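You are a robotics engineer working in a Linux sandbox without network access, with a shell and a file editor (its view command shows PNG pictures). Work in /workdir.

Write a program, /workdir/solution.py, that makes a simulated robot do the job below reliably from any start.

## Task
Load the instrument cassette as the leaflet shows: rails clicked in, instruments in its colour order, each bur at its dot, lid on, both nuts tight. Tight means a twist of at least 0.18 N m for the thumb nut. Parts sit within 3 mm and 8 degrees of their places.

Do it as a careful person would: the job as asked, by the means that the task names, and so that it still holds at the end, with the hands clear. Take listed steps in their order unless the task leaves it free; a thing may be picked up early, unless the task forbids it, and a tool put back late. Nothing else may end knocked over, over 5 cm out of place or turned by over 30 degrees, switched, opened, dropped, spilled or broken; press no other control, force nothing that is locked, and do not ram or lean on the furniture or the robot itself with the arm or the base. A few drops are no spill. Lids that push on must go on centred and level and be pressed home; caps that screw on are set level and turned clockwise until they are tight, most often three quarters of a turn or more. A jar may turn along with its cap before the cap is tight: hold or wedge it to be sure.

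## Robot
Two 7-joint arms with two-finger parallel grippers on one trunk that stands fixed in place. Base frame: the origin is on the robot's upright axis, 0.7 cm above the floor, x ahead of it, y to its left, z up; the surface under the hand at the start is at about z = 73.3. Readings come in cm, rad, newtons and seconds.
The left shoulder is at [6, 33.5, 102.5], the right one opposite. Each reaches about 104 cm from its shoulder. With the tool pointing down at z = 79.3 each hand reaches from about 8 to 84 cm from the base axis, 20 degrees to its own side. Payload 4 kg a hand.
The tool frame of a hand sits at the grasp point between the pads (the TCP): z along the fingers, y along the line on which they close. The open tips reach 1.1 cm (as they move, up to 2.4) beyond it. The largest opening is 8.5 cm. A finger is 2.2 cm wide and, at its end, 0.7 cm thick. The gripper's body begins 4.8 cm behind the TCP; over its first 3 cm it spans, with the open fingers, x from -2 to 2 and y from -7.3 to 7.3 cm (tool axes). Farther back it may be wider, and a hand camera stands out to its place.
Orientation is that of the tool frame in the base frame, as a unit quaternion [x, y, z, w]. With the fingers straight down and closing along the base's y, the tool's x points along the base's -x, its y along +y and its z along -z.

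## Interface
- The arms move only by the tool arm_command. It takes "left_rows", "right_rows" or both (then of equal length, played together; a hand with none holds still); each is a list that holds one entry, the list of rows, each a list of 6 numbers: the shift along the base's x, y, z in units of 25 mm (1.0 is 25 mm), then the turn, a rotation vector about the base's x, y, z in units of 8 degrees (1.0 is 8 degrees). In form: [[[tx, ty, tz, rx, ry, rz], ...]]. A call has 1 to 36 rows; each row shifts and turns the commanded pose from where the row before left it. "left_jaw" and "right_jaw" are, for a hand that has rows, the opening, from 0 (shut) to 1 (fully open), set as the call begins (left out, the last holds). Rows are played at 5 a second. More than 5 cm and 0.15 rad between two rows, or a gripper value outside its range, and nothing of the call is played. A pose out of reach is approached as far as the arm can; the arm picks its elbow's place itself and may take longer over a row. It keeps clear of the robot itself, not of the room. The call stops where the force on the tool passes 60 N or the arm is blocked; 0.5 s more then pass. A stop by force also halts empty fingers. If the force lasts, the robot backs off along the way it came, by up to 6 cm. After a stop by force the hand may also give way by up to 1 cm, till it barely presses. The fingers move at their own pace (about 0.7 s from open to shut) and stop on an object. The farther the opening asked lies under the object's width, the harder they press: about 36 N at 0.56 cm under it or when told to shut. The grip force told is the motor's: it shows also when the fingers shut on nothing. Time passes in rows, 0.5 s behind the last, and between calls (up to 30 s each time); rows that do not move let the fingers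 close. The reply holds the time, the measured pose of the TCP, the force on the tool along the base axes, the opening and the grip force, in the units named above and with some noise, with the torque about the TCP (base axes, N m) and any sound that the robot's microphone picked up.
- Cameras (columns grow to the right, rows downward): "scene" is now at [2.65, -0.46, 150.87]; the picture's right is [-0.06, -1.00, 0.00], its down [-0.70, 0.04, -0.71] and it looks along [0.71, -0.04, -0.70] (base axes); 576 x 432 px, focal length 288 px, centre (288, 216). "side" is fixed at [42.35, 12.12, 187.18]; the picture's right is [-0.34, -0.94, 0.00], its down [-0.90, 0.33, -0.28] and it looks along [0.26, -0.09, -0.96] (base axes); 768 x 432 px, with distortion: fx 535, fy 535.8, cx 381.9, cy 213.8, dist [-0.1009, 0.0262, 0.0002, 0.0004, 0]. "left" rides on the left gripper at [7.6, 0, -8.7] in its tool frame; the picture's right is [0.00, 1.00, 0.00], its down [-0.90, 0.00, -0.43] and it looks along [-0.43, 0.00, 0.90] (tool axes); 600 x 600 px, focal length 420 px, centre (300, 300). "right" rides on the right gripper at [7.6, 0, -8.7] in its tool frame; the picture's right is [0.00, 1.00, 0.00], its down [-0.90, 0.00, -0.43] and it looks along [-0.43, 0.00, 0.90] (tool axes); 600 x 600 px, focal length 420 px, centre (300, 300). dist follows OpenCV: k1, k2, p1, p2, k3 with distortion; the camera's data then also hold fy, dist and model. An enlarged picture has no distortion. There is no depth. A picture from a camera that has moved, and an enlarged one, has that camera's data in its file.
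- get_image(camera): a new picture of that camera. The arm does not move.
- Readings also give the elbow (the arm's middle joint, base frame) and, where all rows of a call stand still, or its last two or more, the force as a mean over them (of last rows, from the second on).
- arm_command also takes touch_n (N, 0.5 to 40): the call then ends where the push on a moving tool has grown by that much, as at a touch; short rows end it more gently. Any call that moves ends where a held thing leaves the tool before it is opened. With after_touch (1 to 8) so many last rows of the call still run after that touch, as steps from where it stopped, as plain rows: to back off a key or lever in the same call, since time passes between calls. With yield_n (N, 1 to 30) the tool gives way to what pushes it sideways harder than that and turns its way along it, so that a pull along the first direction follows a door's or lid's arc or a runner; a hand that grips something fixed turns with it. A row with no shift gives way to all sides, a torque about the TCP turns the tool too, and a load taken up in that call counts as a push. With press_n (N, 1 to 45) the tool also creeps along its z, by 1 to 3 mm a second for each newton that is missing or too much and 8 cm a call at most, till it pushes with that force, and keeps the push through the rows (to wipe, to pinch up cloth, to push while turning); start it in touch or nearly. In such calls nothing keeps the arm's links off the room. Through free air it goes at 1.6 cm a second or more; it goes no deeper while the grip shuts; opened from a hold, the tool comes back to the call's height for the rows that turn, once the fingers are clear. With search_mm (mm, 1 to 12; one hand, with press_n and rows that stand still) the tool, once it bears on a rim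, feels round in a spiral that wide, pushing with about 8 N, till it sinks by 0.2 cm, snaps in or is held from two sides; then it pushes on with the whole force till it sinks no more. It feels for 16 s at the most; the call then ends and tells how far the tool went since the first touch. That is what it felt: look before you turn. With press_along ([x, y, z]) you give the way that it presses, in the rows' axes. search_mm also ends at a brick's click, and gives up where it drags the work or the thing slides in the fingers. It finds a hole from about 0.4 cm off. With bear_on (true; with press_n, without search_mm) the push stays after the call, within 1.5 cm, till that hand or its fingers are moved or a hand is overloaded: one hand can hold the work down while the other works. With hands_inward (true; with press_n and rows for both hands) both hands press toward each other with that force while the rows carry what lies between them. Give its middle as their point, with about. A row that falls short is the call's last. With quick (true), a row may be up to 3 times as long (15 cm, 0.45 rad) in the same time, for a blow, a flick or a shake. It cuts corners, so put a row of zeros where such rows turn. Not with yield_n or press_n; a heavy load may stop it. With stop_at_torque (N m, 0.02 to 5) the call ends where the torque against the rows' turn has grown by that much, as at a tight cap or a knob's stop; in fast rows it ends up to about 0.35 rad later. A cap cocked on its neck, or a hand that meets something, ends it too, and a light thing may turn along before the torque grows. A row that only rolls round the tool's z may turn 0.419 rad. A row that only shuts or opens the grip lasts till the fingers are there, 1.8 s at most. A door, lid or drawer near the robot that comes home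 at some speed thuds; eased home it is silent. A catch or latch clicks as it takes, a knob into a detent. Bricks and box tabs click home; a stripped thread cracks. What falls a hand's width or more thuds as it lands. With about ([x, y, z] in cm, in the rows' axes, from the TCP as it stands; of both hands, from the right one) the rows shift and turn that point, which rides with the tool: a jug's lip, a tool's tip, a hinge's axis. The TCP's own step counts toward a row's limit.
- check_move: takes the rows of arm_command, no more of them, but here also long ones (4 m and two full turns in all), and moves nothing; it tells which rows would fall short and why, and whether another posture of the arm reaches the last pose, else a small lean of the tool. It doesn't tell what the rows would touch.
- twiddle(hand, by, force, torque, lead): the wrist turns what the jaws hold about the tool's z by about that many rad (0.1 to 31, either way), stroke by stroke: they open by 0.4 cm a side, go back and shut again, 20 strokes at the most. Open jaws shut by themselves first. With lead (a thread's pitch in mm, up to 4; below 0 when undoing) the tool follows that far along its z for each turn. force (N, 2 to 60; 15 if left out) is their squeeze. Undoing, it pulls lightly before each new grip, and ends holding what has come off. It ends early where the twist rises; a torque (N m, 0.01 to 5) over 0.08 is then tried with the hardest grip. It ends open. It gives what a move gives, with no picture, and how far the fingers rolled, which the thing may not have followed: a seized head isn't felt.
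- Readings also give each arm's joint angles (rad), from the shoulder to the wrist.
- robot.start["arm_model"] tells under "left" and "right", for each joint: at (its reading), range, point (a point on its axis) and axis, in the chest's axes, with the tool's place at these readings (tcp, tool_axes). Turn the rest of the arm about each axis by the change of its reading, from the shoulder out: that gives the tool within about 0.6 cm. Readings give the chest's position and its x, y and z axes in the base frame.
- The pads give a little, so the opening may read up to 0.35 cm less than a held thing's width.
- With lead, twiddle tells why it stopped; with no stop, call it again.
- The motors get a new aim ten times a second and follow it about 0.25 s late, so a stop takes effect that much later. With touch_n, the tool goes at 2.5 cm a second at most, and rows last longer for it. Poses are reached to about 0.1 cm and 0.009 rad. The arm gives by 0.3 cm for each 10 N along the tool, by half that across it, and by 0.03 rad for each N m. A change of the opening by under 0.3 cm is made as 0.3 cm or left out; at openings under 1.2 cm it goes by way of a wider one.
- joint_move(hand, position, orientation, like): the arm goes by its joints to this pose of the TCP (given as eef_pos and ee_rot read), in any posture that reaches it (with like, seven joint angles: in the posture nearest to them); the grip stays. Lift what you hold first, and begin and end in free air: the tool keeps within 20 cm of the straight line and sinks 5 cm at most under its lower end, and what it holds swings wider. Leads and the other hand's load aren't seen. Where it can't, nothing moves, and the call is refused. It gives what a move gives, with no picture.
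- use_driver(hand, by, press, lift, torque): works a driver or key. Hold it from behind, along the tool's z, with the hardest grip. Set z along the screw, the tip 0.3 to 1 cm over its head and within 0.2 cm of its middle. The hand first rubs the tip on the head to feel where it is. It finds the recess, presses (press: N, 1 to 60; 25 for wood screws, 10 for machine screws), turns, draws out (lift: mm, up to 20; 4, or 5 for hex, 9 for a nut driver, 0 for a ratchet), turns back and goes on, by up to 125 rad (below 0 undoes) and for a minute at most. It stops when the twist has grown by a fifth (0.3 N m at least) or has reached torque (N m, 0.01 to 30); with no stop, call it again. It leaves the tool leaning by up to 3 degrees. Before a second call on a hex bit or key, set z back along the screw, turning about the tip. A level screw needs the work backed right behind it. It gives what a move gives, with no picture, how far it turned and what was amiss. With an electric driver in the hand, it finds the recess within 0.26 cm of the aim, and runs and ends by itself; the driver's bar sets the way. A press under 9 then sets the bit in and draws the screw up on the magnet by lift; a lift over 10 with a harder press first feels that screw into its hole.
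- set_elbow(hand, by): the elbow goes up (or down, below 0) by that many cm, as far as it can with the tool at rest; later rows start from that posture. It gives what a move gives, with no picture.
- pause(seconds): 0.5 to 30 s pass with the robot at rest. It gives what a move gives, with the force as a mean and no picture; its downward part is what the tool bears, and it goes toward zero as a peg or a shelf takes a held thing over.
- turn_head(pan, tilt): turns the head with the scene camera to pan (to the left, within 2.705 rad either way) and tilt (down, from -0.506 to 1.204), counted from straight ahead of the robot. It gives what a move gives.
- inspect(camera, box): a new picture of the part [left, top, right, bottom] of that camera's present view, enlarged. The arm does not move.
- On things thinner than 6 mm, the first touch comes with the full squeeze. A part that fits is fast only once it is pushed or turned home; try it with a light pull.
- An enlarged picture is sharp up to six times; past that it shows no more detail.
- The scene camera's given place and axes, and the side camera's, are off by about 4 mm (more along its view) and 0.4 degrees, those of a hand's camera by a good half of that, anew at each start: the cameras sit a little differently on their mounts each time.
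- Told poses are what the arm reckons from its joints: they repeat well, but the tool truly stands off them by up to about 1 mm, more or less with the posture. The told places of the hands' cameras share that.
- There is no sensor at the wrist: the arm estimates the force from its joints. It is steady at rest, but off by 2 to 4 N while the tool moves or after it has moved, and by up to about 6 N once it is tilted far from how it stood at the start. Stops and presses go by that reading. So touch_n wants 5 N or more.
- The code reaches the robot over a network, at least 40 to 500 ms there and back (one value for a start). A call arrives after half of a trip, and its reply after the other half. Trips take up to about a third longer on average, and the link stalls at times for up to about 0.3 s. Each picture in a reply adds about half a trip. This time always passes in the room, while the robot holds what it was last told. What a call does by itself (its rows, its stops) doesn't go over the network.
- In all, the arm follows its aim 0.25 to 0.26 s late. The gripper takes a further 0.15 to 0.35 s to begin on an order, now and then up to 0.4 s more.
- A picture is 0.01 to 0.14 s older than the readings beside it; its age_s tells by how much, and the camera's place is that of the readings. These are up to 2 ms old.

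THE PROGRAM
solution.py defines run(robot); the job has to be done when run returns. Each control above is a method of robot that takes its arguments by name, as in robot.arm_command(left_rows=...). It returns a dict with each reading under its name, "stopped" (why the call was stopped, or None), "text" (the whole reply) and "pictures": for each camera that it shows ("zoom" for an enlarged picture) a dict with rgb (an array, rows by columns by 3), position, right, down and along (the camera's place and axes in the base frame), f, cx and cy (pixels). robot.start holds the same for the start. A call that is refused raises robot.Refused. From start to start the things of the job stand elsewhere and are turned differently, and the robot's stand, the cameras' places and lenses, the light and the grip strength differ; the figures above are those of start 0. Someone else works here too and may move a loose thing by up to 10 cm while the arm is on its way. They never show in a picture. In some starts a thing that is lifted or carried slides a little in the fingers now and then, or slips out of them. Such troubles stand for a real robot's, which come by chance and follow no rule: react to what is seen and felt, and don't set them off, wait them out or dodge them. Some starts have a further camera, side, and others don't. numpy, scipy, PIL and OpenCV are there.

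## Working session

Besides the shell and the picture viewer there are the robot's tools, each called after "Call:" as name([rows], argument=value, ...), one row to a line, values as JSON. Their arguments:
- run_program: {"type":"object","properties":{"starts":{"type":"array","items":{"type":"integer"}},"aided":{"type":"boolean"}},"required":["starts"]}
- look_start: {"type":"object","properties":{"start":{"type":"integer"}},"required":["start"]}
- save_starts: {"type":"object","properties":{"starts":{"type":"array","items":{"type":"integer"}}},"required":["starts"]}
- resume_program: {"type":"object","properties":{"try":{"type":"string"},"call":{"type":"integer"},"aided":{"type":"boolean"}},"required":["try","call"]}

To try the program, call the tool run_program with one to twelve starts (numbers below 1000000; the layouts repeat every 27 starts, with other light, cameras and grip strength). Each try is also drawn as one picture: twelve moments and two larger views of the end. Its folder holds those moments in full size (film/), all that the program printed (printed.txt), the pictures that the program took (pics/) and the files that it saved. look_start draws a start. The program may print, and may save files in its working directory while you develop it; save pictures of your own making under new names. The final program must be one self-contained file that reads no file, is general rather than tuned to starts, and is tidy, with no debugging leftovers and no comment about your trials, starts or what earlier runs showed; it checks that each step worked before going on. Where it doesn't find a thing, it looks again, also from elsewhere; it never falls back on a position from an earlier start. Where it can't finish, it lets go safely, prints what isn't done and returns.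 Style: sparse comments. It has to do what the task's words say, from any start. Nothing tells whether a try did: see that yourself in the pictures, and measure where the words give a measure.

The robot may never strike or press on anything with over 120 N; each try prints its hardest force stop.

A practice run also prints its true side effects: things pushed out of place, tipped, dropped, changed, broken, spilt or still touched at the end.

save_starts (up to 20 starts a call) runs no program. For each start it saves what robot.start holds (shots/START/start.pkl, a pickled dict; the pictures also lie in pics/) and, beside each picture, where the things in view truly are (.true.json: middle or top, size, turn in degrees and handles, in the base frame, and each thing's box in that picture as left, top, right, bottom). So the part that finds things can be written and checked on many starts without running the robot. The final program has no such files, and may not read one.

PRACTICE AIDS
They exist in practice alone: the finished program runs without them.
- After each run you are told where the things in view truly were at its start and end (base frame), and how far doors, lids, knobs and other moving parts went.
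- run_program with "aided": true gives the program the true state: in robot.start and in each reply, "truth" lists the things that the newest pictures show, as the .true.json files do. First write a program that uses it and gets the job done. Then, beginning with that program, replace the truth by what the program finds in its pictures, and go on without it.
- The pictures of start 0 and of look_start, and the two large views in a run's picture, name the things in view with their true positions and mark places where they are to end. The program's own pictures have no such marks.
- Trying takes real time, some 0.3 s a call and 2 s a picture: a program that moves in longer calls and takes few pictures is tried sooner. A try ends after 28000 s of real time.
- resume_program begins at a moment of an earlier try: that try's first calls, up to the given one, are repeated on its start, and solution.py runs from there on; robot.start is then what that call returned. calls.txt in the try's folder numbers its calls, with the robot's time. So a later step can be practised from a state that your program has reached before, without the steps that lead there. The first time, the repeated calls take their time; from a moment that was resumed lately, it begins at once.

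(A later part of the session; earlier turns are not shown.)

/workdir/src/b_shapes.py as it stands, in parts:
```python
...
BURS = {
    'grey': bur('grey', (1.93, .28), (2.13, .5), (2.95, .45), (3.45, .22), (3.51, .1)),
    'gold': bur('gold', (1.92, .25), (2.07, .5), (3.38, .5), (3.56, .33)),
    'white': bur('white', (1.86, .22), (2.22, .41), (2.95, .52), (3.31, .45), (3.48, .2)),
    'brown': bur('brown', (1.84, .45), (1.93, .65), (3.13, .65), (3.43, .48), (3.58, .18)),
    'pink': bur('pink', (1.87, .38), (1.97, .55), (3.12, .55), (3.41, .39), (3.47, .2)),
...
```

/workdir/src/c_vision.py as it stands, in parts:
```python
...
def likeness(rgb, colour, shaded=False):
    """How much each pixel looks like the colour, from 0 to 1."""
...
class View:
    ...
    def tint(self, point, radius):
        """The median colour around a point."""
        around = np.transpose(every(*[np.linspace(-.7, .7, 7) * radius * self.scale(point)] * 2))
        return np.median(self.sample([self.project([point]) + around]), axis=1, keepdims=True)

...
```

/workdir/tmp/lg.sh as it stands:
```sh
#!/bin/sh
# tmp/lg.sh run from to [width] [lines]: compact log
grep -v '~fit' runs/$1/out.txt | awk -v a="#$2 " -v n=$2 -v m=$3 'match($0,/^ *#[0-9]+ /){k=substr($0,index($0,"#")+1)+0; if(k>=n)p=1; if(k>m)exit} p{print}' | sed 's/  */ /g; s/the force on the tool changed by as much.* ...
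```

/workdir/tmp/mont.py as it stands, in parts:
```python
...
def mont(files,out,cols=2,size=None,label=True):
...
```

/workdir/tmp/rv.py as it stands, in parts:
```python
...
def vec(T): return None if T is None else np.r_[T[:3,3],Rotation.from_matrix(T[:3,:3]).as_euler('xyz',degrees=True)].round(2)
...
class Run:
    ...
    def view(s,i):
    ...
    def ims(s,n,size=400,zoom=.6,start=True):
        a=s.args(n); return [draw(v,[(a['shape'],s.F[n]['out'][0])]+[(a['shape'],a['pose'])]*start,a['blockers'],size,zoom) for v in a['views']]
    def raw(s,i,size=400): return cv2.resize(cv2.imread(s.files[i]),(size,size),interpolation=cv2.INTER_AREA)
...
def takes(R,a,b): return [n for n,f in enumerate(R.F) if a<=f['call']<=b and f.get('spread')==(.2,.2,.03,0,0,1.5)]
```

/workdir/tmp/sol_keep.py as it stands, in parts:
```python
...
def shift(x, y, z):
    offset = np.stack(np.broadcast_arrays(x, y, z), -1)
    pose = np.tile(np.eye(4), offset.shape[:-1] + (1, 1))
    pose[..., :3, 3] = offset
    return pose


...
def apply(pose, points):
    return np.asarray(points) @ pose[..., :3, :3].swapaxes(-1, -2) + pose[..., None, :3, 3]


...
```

View /workdir/tmp/o.png

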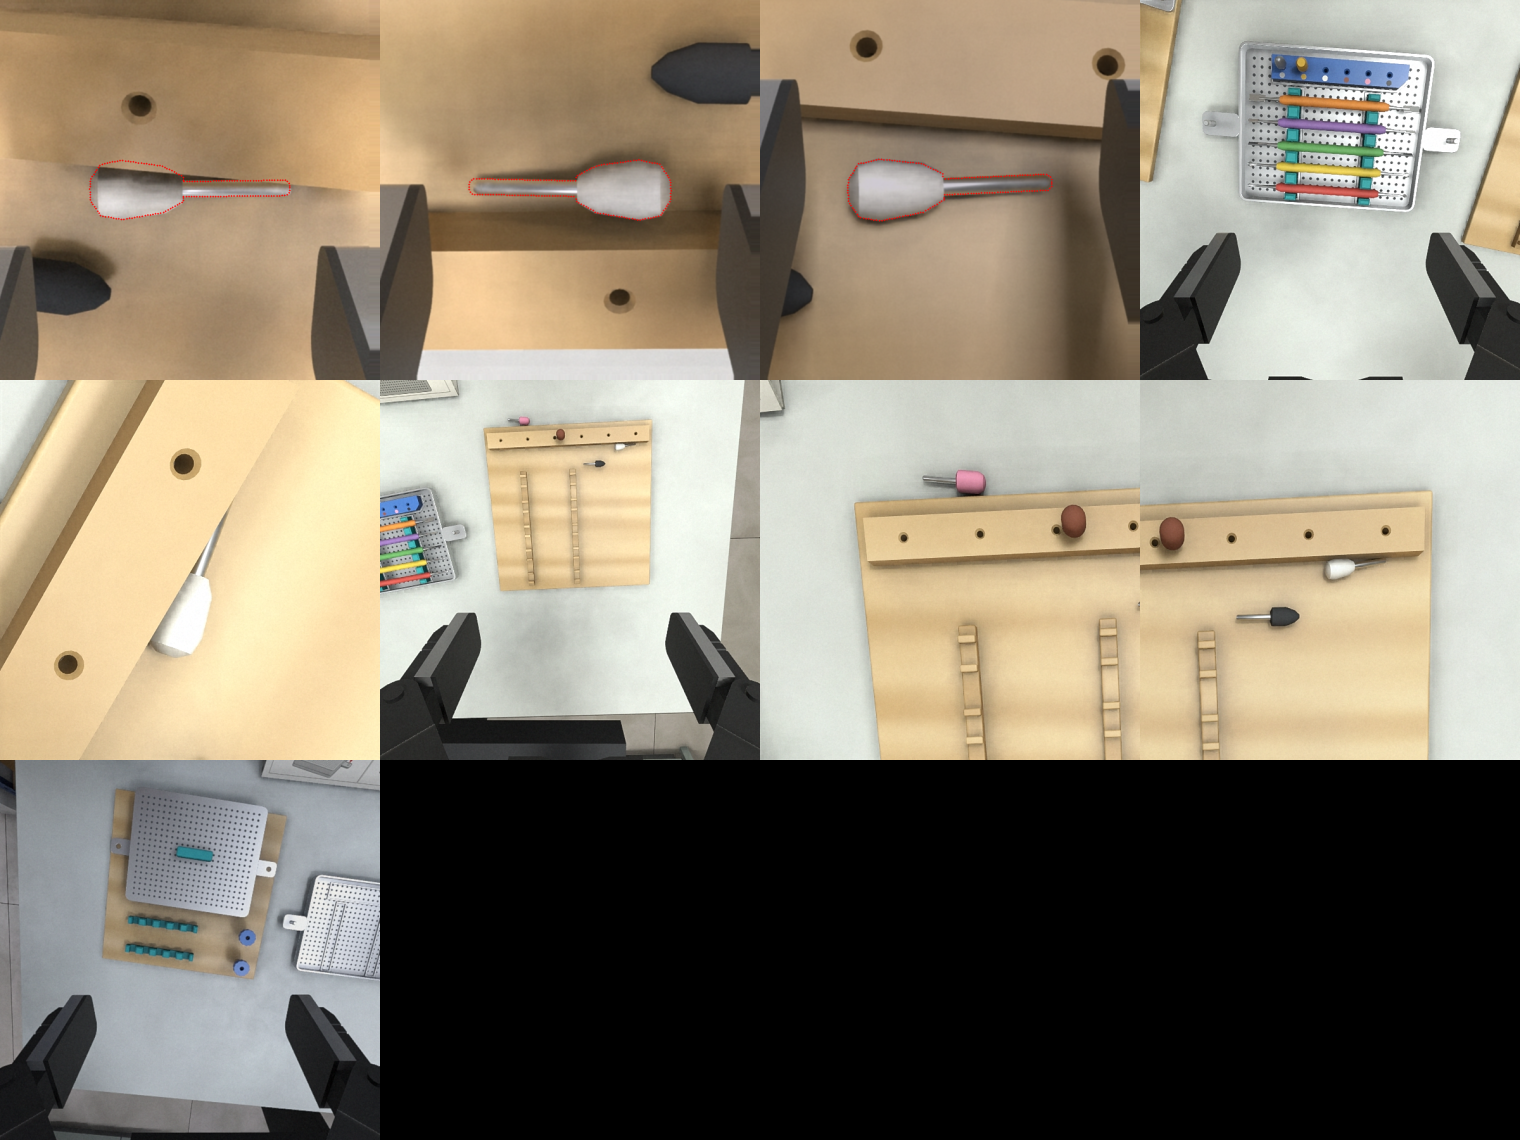

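```bash
cd /workdir; a=$(grep -n '> load brown' runs/017_start39/out.txt | head -1 | cut -d: -f1); sed -n "$a,+60p" runs/017_start39/out.txt | sed 's/  */ /g' | grep 'wood\|brown' | cut -c1-120 | head -14; grep 'fit.*wood' runs/017_start39/out.txt | sed -n '11p' ; tmp/lg.sh 017_start42 644 660 200 | grep 'Plan\|Setb\|touch'; cat > tmp/w1.py <<'E'
exec(open('tmp/rv.py').read())
R=Run('017_start39'); ims=[]; sh=BURS['brown']; pose=shift(73.85,-33.4,74.1)
for i in (10,11,197,198):
    v=R.view(i); t=v.tint(apply(pose,sh.centres[:1])[0]-(.45*(i<20),0,0),.4); print(i,t.ravel(),cv2.cvtColor(t,cv2.COLOR_RGB2HSV).ravel(),likeness(t,'brown').item())
R=Run('017_start42')
ims+=[R.raw(i,380) for i in (274,275,276)]
for n,f in enumerate(R.F):
    if f['views'][0]['id'] in (275,276): print(n,vec(f['out'][0]),f['out'][1])
for name,a,b in (('017_start13',365,420),('017_start52',550,625),('017_start35',270,305)):
    R=Run(name)
    for n in takes(R,a,b)[::2][:3]: ims+=R.ims(n,380,1.2,False)
mont(ims,'tmp/o.png',3)
E
python3 tmp/w1.py | head -50;  for x in "13 365 425" "52 550 625" "35 270 305"; do set -- $x; tmp/lg.sh 017_start$1 $2 $3 200 300 | grep 'Plan\|touch_n' | sed 's/to<.*//; s/stops so.*//' | head -12; done
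```

```text
 > load brown bur
 ~fit750 wood [V196] [<62.61 -34.99 73.32 |0.0 0.0 2.5>,0.98]
 ~fit751 wood [V196] [<62.51 -34.99 73.31 |0.0 0.0 2.5>,0.98]
 ~fit752 wood [V196] [<62.50 -35.00 73.32 |0.0 0.0 2.5>,0.98]
 ~fit753 wood [V196] [<62.53 -35.10 73.34 |0.0 0.0 2.5>,0.97]
 ~fit754 wood [V196] [<62.62 -35.07 73.37 |0.0 0.0 2.8>,0.98]
 ~fit755 wood [V197,V198] [<62.63 -34.89 73.30 |0.0 0.0 2.7>,0.83]
 ~fit756 brown [V197] [<75.67 -30.70 74.21 |0.0 82.7 -114.6>,0.60]
 ~fit757 brown [V197] [<75.53 -30.65 74.67 |-180.0 88.1 67.6>,0.59]
 ~fit758 brown [V197] [<75.51 -30.81 74.81 |-179.9 75.9 64.0>,0.50]
 ~fit759 brown [V197] [<75.65 -35.98 74.02 |-0.0 82.3 112.9>,0.59]
 ~fit760 brown [V197] [<75.74 -35.96 74.53 |179.7 87.2 -65.4>,0.57]
 ~fit761 brown [V197] [<75.64 -35.91 74.85 |-180.0 76.1 -67.6>,0.58]
 ~fit762 brown [V197] [<71.49 -33.37 74.35 |0.0 83.5 0.7>,0.45]
       ~fit80 wood [V10,V11] [<62.19 -35.11 73.31 |0.0 0.0 1.8>,0.85]
 #648 1074s l rows=7 touch_n=8 [59.13 25.27 78.82] F [1.7 3.3 2.6] w 3.65 0.0
 #652 1085s l rows=7 touch_n=8 [44.3 33.79 76.46] F [1. 0.5 1.3] w 2.48 32.4 STOP 7 (left hand): TOUCH
10 [0.63 0.39 0.32] [14.32  0.5   0.63] 1.0
11 [0.66 0.4  0.33] [13.3   0.5   0.66] 1.0
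197 [0.63 0.39 0.32] [13.44  0.49  0.63] 1.0
198 [0.59 0.36 0.3 ] [13.05  0.5   0.59] 1.0
808 [ 43.    33.76  71.73   0.08  -0.79 -89.59] 0.39213288
809 [ 43.02  36.86  77.53  -5.7   77.15 -88.1 ] 0.29606757
810 [ 43.11  30.79  77.37  -6.52 -76.9  -89.25] 0.24423052
811 [  43.57   33.99   81.67 -178.54   -0.29   91.73] 0.3499264
812 [ 42.81  33.86  72.17  -0.12   0.46 -89.56] 0.5441677
813 [ 42.78  36.89  78.09   1.53  76.46 -92.82] 0.33961216
814 [ 42.84  30.73  78.26   2.32 -77.27 -87.  ] 0.4026556
815 [  42.83   33.78   78.81 -179.14   -0.99   91.74] 0.52142054
 < best Plan(right c3.7 w1.3 g<-1.75 -0.00 2.53 |180.0 -90.0 0.0> t<75.94 -22.82 78.04 |180.0 -2.7 -65.2> 
 #373 641s r rows=7 touch_n=8 [ 76.15 -22.79 79.08] F [ 0. -0.1 0.6] w 2.36 0.1 STOP 6 (right hand): TOUCH
 < best Plan(right c3.8 w1.3 g<-1.75 0.00 2.53 |0.0 90.0 0.0> t<76.03 -22.94 78.02 |180.0 -1.1 114.8> 
 #385 665s r rows=7 touch_n=8 [ 76.06 -22.96 78.47] F [-1.5 -1.1 1.1] w 2.32 0.2 STOP 7 (right hand): TOUCH
 < best Plan(right c4.8 w1.3 g<-1.99 0.00 2.18 |-0.0 62.0 -0.0> t<76.14 -22.60 78.27 |180.0 26.4 114.8> 
 #397 687s r rows=7 touch_n=8 [ 76.38 -22.37 79.26] F [-0.4 -0.6 1. ] w 2.32 0.1 STOP 7 (right hand): TOUCH
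 < best Plan(right c5.0 w1.3 g<-1.99 -0.00 2.18 |-0.0 -62.0 180.0> t<76.11 -22.54 78.26 |-180.0 -27.4 -65.4> 
 #409 710s r rows=7 touch_n=8 [ 76.23 -22.51 79.25] F [-1.3 0.1 1.7] w 2.32 0.1 STOP 6 (right hand): TOUCH
 < best Plan(left c6.4 w1.3 g<-1.84 0.00 1.61 |0.0 -46.0 180.0> t<75.90 -21.96 78.10 |180.0 -44.4 -66.1> 
 #422 734s l rows=7 touch_n=8 [ 76.1 -22.3 78.71] F [ 2.5 -1.2 1.3] w 2.32 0.1 STOP 7 (left hand): TOUCH
 < best Plan(right c9.0 w3.5 g<-2.10 0.50 1.79 |-90.0 0.0 -90.0> t<77.48 -41.46 76.60 |-173.8 -0.0 -2.1> 
 #559 1066s r rows=7 touch_n=8 [ 77.59 -41.53 77.74] F [-2.4 1.3 0.3] w 4.28 0.0 
 < best Plan(right c10.3 w3.5 g<-2.10 0.50 1.80 |90.0 0.0 90.0> t<77.44 -41.41 76.60 |173.6 0.0 177.6> 
 #571 1096s r rows=7 touch_n=8 [ 77.51 -41.51 77.22] F [-0.5 1.2 -1.3] w 4.33 0.1 
 < best Plan(right c10.2 w3.5 g<-2.03 0.50 1.79 |-90.0 0.0 -90.0> t<77.43 -41.42 76.53 |-174.1 -0.0 -2.7> 
 #583 1123s r rows=7 touch_n=8 [ 77.5 -41.44 77.19] F [-1.3 0.5 0.7] w 4.33 0.0 
 < best Plan(right c11.1 w3.5 g<-1.88 0.50 1.77 |90.0 0.0 90.0> t<77.49 -41.35 76.44 |176.3 0.0 177.4> 
 #596 1155s r rows=7 touch_n=8 [ 77.38 -41.3 77.23] F [-1.6 0.5 -1. ] w 4.28 0.0 
 < best Plan(right c13.7 w3.5 g<-2.17 0.50 1.81 |-90.0 0.0 -90.0> t<77.44 -41.49 76.65 |-172.1 -0.0 -2.6> 
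 #608 1181s r rows=7 touch_n=8 [ 77.56 -41.54 77.13] F [0. 0.9 1.4] w 4.33 0.4 
 < best Plan(right c15.0 w3.5 g<-2.17 0.50 1.82 |90.0 0.0 90.0> t<77.51 -41.51 76.67 |171.3 0.0 177.8> 
 #621 1212s r rows=7 touch_n=8 [ 77.45 -41.49 76.67] F [-1.8 0.9 4.5] w 4.37 0.7 
 < best Plan(right c5.0 w1.0 g<-2.29 0.00 3.38 |180.0 46.0 180.0> t<70.06 -35.21 77.05 |180.0 -47.4 91.7> 
 #277 541s r rows=7 touch_n=8 [ 70.06 -35.15 77.29] F [-2.5 2.1 8.6] w 1.32 0.0
 < best Plan(right c5.7 w0.3 g<-2.23 0.00 0.50 |180.0 -90.0 0.0> t<69.89 -32.35 77.21 |180.0 4.7 -88.7> 
 #291 570s r rows=7 touch_n=8 [ 69.89 -32.34 77.36] F [-2.7 0.2 8.3] w 1.25 0.1
 < best Plan(right c5.9 w0.3 g<-2.23 0.00 0.50 |0.0 90.0 0.0> t<70.08 -32.38 77.14 |180.0 -2.7 89.9> 
 #304 599s r rows=7 touch_n=8 [ 70.11 -32.3 77.36] F [-2.3 0.5 2.4] w 1.2 0.0 STOP 7 (right hand): TOUCH
```

View /workdir/tmp/o.png

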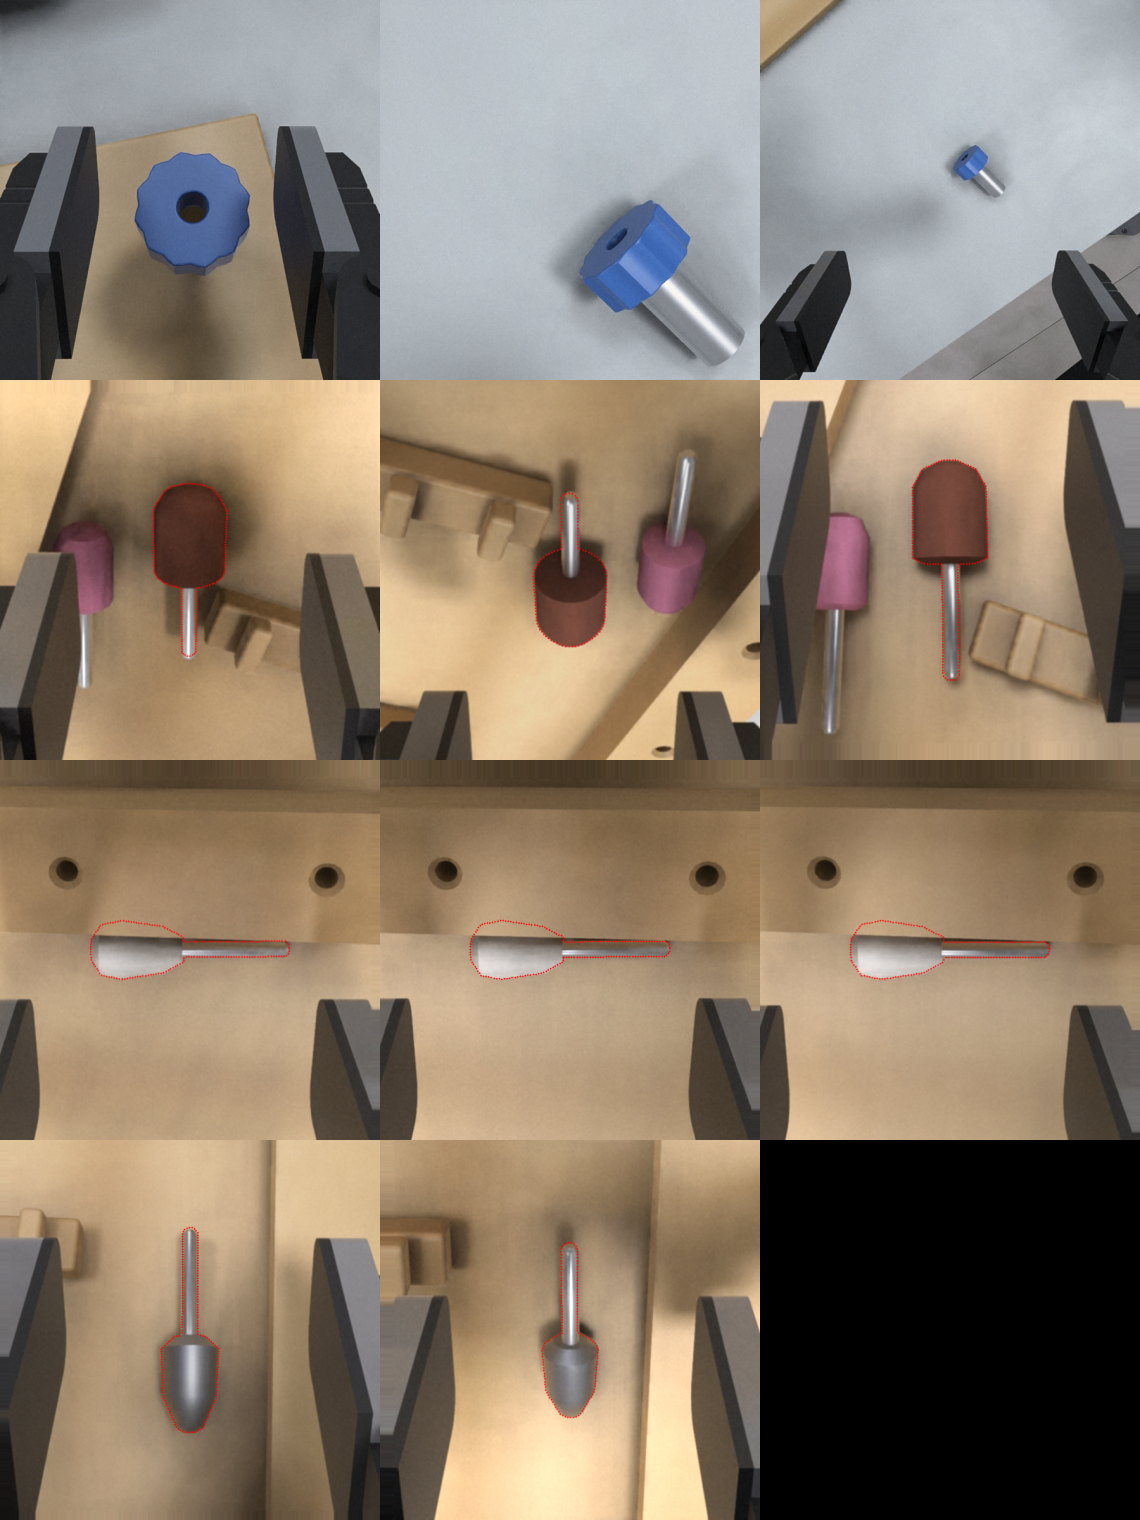

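```bash
cd /workdir && wc -l src/* && cat src/h_job.py
```

```text
  132 src/a_geometry.py
   87 src/b_shapes.py
  291 src/c_vision.py
  238 src/d_arm.py
  165 src/e_parts.py
  373 src/f_cell.py
  152 src/g_plan.py
  322 src/h_job.py
 1760 total


# ---------------------------------------------------------------- the job

ATTEMPTS = 15
EMPTY = .1                                        # the opening of fingers that hold nothing


class Job:
    def __init__(self, robot):
        self.cell = Cell(robot)
        self.troubles = (Setback, robot.Refused)

    def take(self, part, plan):
        cell, arm, grasp = self.cell, plan.arm, plan.grasp
        arm.travel(raised(plan.tool, HOVER), max(grasp['opening'], 3.5))
        view = arm.camera.look(part.centre, 2 * part.shape.radius + 3)
        if part is cell.lid:
            pose = fit_grid(view, part.pose, LID_TOP)
            share = pose is not None
        else:
            pose, share = fit(part.shape, part.pose, [view], (.2, .2, .03, 0, 0, 1.5), shift(*part.centre),
                              [(shape, raised(pose, -.2)) for shape, pose in cell.obstacles(part)])
        if share < .55:
            raise Setback(f'the {part.name} is no longer where it was')
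        part.pose = pose
        tool = pose @ grasp['pose']
        arm.move(raised(tool, 1.5), pace=.3, **arm.jaw(grasp['opening']))
        arm.push(raised(tool, -part.dip), pace=.3, touch_n=8)
        if arm.tool[2, 3] - tool[2, 3] > .3:
            raise Setback(f'the fingers met something on the way to the {part.name}')
        arm.set_opening(0)
        if abs(arm.opening - grasp['width'] + .1) > .35 or arm.opening < EMPTY:
            raise Setback(f'the fingers did not close on the {part.name}')
        x, _, z = (inv(arm.tool) @ tool)[:3, 3]
        arm.held, arm.grip = part, shift(x, 0, z) @ inv(grasp['pose'])
        arm.move(raised(tool, 1.5), pace=.4)

    def put_down(self, arm, goal):
        tool = goal @ inv(arm.grip)
        arm.travel(raised(tool, 1.5))
        arm.push(raised(tool, -.25), pace=.3, touch_n=8)
        self.let_go(arm)

    @staticmethod
    def let_go(arm):
        arm.held.pose, arm.held = arm.tool @ arm.grip, None
        arm.set_opening(arm.opening + RELEASE)
        arm.move(raised(arm.aim, 2), pace=.5)
        arm.rise()

    def roll(self, arm, start, end):
        arm.travel(raised(start, 1), 0)
        arm.push(raised(start, -.3))
        arm.push(raised(end, -.3))
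        arm.move(raised(end, .5), pace=.2)
        arm.rise()

    def views_of(self, part, pose, arm):
        """Views of the part by both hands, brought into line by the thing that it goes on."""
        cell, base = self.cell, self.cell.base_of(part)
        views = []
        for eye in (arm, arm.other):
            motion = cell.register(eye, base)
            if motion is None:
                continue
            if eye is arm:
                seen = inv(motion) @ base.pose
                cell.move_work(inv(motion) @ cell.cassette.pose)
                motion = base.pose @ inv(seen)
            views.append(eye.camera.look(apply(pose, [part.shape.middle])[0], 2 * part.shape.radius + 3).moved(motion))
        if not views:
            raise Setback(f'the {base.name} is not in sight')
        return views

    def measure_grip(self, arm, motion):
        """Finds how the part sits in the fingers."""
        cell, part = self.cell, arm.held
        pose = arm.tool @ arm.grip
        if part is cell.lid:
            pose = fit_grid(arm.other.camera.look(pose[:3, 3] + LID_TOP * UP, 26).moved(motion), pose, LID_TOP)
        else:
            views, blockers = self.views_of(part, pose, arm), cell.obstacles()
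            fits = [fit(part.shape, pose, views, (.2, .1, .2, 1.5, 4, 1.5), arm.tool @ shift(0, 0, 2), blockers)]
            if fits[0][1] < .85:
                fits += [fit(part.shape, pose, views, (.5, .15, .5, 3, 15, 3), arm.tool @ shift(0, 0, 2), blockers)
                         for _ in range(2)]
            pose, share = best_of(fits)
            pose = pose if share > .5 else None
        if pose is None:
            raise Setback(f'the {part.name} cannot be made out in the fingers')
        arm.grip = inv(arm.tool) @ pose

    def insert(self, part, plan):
        cell, arm = self.cell, plan.arm
        seat = inv(cell.cassette.pose) @ raised(plan.goal, -part.let_go)

        def tool_at(height):
            return raised(cell.cassette.pose @ seat, height) @ inv(arm.grip)

        def height():
            return arm.tool[2, 3] - tool_at(0)[2, 3]

        motion = cell.register(arm.other, cell.base_of(part))
        if motion is None and part is cell.lid:
            raise Setback('the cassette is not in sight')
        arm.travel(tool_at(part.entry + 1))
        for _ in range(3):
            self.measure_grip(arm, motion)
            if not Planner(cell, part).clear(tool_at(part.let_go)[None], arm.opening, -.1)[0]:
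                raise Setback(f'the {part.name} has slid in the fingers')
            arm.move(tool_at(part.entry + .6), pace=.3)
            arm.move(tool_at(part.entry + .25), pace=.2)
            inside = max(part.entry - .5, -.1)
            arm.push(tool_at(inside), pace=.12)
            for radius in (.12, .25):
                if height() > max(inside, 0) + .27:
                    arm.push(*shift(*lathe((-.05, radius), sides=8).T) @ arm.aim, arm.aim, pace=.1)
            if height() < max(inside, 0) + .27:
                arm.push(tool_at(part.let_go or -.2), pace=.15)
                if not isinstance(part, Bur) or height() < part.let_go + .3:
                    break
            arm.move(tool_at(part.entry + 1), pace=.4)
        else:
            raise Setback(f'the {part.name} does not go into its seat')
        if isinstance(part, Nut):
            arm.twiddle(3)
        elif not part.let_go:
            arm.press(part.force)
        self.let_go(arm)

    def tighten(self, part, arm):
        """Runs the nut down till the twist rises, then measures the twist that it holds."""
        place = shift(*part.centre[:2], self.cell.seat_of(part)[2, 3])
        grasps = part.grasps[:len(ALL_ROUND)]
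        tools, opening = place @ grasps['pose'], grasps[0]['opening']
        tool = tools[np.argmin(Planner.effort(arm, tools) + .1 * abs(arm.posture(tools)[0][:, 6]))]
        for _ in range(6):
            arm.travel(tool, opening)
            if arm.twiddle(20):
                break
        arm.travel(tool, opening)
        self.cell.fast = self.twist(arm) > TIGHT
        arm.set_opening(opening)
        arm.rise()

    def twist(self, arm):
        """The torque that shut fingers keep up while they turn past one lobe, less what is read with open ones."""
        def torques(steps):
            for _ in range(steps):
                arm.push(arm.aim @ turn('z', 2), pace=.1)
                yield arm.reading('ft_torque')[2]

        idle = np.mean([*torques(7)])
        arm.set_opening(0)
        return np.convolve([*torques(18)], np.ones(6) / 6, 'valid').max() - idle

    def push_home(self, part, arm):
        """Presses on the part's top with shut fingers."""
        top = part.shape.points[:, 2].max()
        for x in part.press_at:
            table = from_above(0, 0, top, 0, places=(x,), yaws=ALL_ROUND if isinstance(part, Round) else (0, 180))
            tools = part.pose @ table['pose']
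            costs = table['cost'] + Planner.effort(arm, tools) + apart(tools, arm.aim)[1] / 200
            tool = tools[np.argmin(costs + 5 * ~Planner(self.cell, part).clear(raised(tools, -part.let_go), 0))]
            arm.travel(raised(tool, 1), 0)
            arm.push(raised(tool, -.2), pace=.3)
            arm.press(part.force)
            arm.rise()

    def check(self, part, arm):
        """How far the part still stands above its seat, or None if it is not in it."""
        cell, seat = self.cell, self.cell.seat_of(part)
        if part is cell.lid:
            cell.go_over(arm, part.centre, 28, apply(seat, LID.points))
            pose = fit_grid(arm.camera.look(part.centre, 28), seat, LID_TOP)
            share = pose is not None
        else:
            pose, share = fit(part.shape, raised(seat, .1), self.views_of(part, seat, arm), (.1, .1, .25, 1.5, 1.5, .5),
                              blockers=cell.obstacles(part))
        if share < .5:
            return None
        aside, above, angle = cell.offset(part, pose)
        if aside > part.slack or angle > 7:
            return None
        part.pose = pose
        return above

    def secure(self, part, arm):
        """Takes a part that is in its seat home, if it is not yet; tells whether it is."""
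        for _ in range(4):
            above = self.check(part, arm)
            if isinstance(part, Rail) and self.cell.fast:
                return True
            if above is None:
                return False
            if above < part.leeway and (self.cell.fast or not part.locks):
                return True
            (self.tighten if isinstance(part, Nut) else self.push_home)(part, arm)
        return False

    def make_room(self, part):
        """Lays aside a loose neighbour that keeps the fingers from the part; tells whether there was one."""
        cell = self.cell
        gaps = {other: part.shape.gap(part.pose[None], other.shape, other.pose)[0] for other in cell.parts
                if other is not part and other.pose is not None and (other in cell.instruments or not other.seated)}
        for other in sorted((other for other in gaps if gaps[other] < 1.2), key=gaps.get):
            cell.locate(other)
            plan = Planner(cell, other).staged(other.pose)
            if plan:
                other.seated = False
                self.take(other, plan)
                self.put_down(plan.arm, plan.goal)
                return True
        return False

    def load(self, part):
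        """Takes the part to its seat, or a stage nearer to it; tells whether it is there."""
        cell = self.cell
        if part.seat is None:
            cell.read_dots()
        cell.locate(part)
        if np.less(cell.offset(part, part.pose), (.6, part.entry + .3, 10)).all():
            if self.secure(part, cell.nearest_arm(part.centre)):
                return True
        planner = Planner(cell, part)
        plan = planner.best()
        if plan is None:
            if not self.make_room(part):
                self.roll(*planner.stroke())
            return False
        if not plan.final:
            self.take(part, plan)
            self.put_down(plan.arm, plan.goal)
            return False
        hover = raised(plan.goal, part.entry + 1 - part.let_go)
        cell.post_watcher(plan.arm, np.array([plan.tool, hover @ plan.grasp['pose']]), part, hover)
        self.take(part, plan)
        self.insert(part, plan)
        return self.secure(part, plan.arm)

    def set_aside(self, arm):
        """Lays what the hand holds on a bare place the way it lay before, or else back where it was."""
        part = arm.held
        lying = turn('z', ALL_ROUND) @ shift(*-part.centre) @ part.pose
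        lying = raised(lying, -np.minimum(part.shape.lowest(lying), gripper(arm.opening).lowest(lying @ inv(arm.grip))))
        goals = np.concatenate([[part.pose], *(place @ lying for place in Planner(self.cell, part).free_places())])
        tools = goals @ inv(arm.grip)
        costs = Planner.effort(arm, tools) + np.dot((.02, .005), apart(tools, arm.aim))
        self.put_down(arm, goals[np.argmin(np.r_[20, costs[1:]])])

    def free_hands(self):
        for arm in self.cell.arms:
            if arm.held and arm.opening < EMPTY:
                fallen = arm.tool @ arm.grip
                arm.held.pose, arm.held = raised(fallen, self.cell.table + .5 - arm.held.shape.lowest(fallen)), None
            if arm.held:
                self.set_aside(arm)
            elif gripper(arm.opening).lowest(arm.tool) < self.cell.travel_height - 2:
                arm.set_opening(arm.opening + RELEASE)
                arm.rise()

    def persist(self, what, step, *arguments):
        """Repeats the step till it tells of success, and sorts things out after each setback."""
        cell, doubt = self.cell, False
        for arm in cell.arms:
            arm.shunned.clear()
        for _ in range(ATTEMPTS):
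            try:
                if doubt:
                    self.free_hands()
                    cell.follow_cassette()
                    doubt = False
                if step(*arguments):
                    return
            except self.troubles as trouble:
                print(f'{what}: {trouble}'[:90])
                doubt, (arm, goal) = True, cell.last_goal
                arm.shunned.append(goal)
        raise Setback(f'no success with the {what}')

    def review(self):
        """Looks over the loose contents before they are covered."""
        cell, arm = self.cell, self.cell.arms[1]
        cell.go_over(arm, cell.cassette.centre, 28, apply(cell.cassette.pose, CASSETTE.points))
        cell.post_watcher(arm, np.array([arm.aim] * 2), cell.block, raised(cell.block.pose, 2))
        for part in (cell.block, *cell.instruments, *cell.burs):
            above = self.check(part, arm)
            part.seated = above is not None and above < 1.5 * part.leeway
            part.pose = cell.seat_of(part)
        return True

    def load_all(self, parts):
        while part := next((part for part in parts if not part.seated), None):
            self.cell.fast = False
            self.persist(part.name, self.load, part)
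            part.seated, part.pose = True, self.cell.seat_of(part)

    def work(self):
        cell = self.cell
        self.persist('survey', cell.survey)
        contents = [*cell.rails, cell.block, *cell.instruments, *cell.burs]
        self.load_all(contents)
        self.persist('review', self.review)
        self.load_all([*contents, cell.lid, *cell.nuts])

    def withdraw(self):
        self.free_hands()
        for arm in self.cell.arms:
            arm.travel(arm.home)
        return True


def run(robot):
    job = Job(robot)
    for stage in (job.work, lambda: job.persist('withdrawal', job.withdraw)):
        try:
            stage()
        except Setback as trouble:
            print(f'Gave up: {trouble}.')
    missing = [part.name for part in job.cell.parts if not part.seated]
    print(f'Not done: {", ".join(missing)}.' if missing else 'The cassette is loaded and closed.')
```

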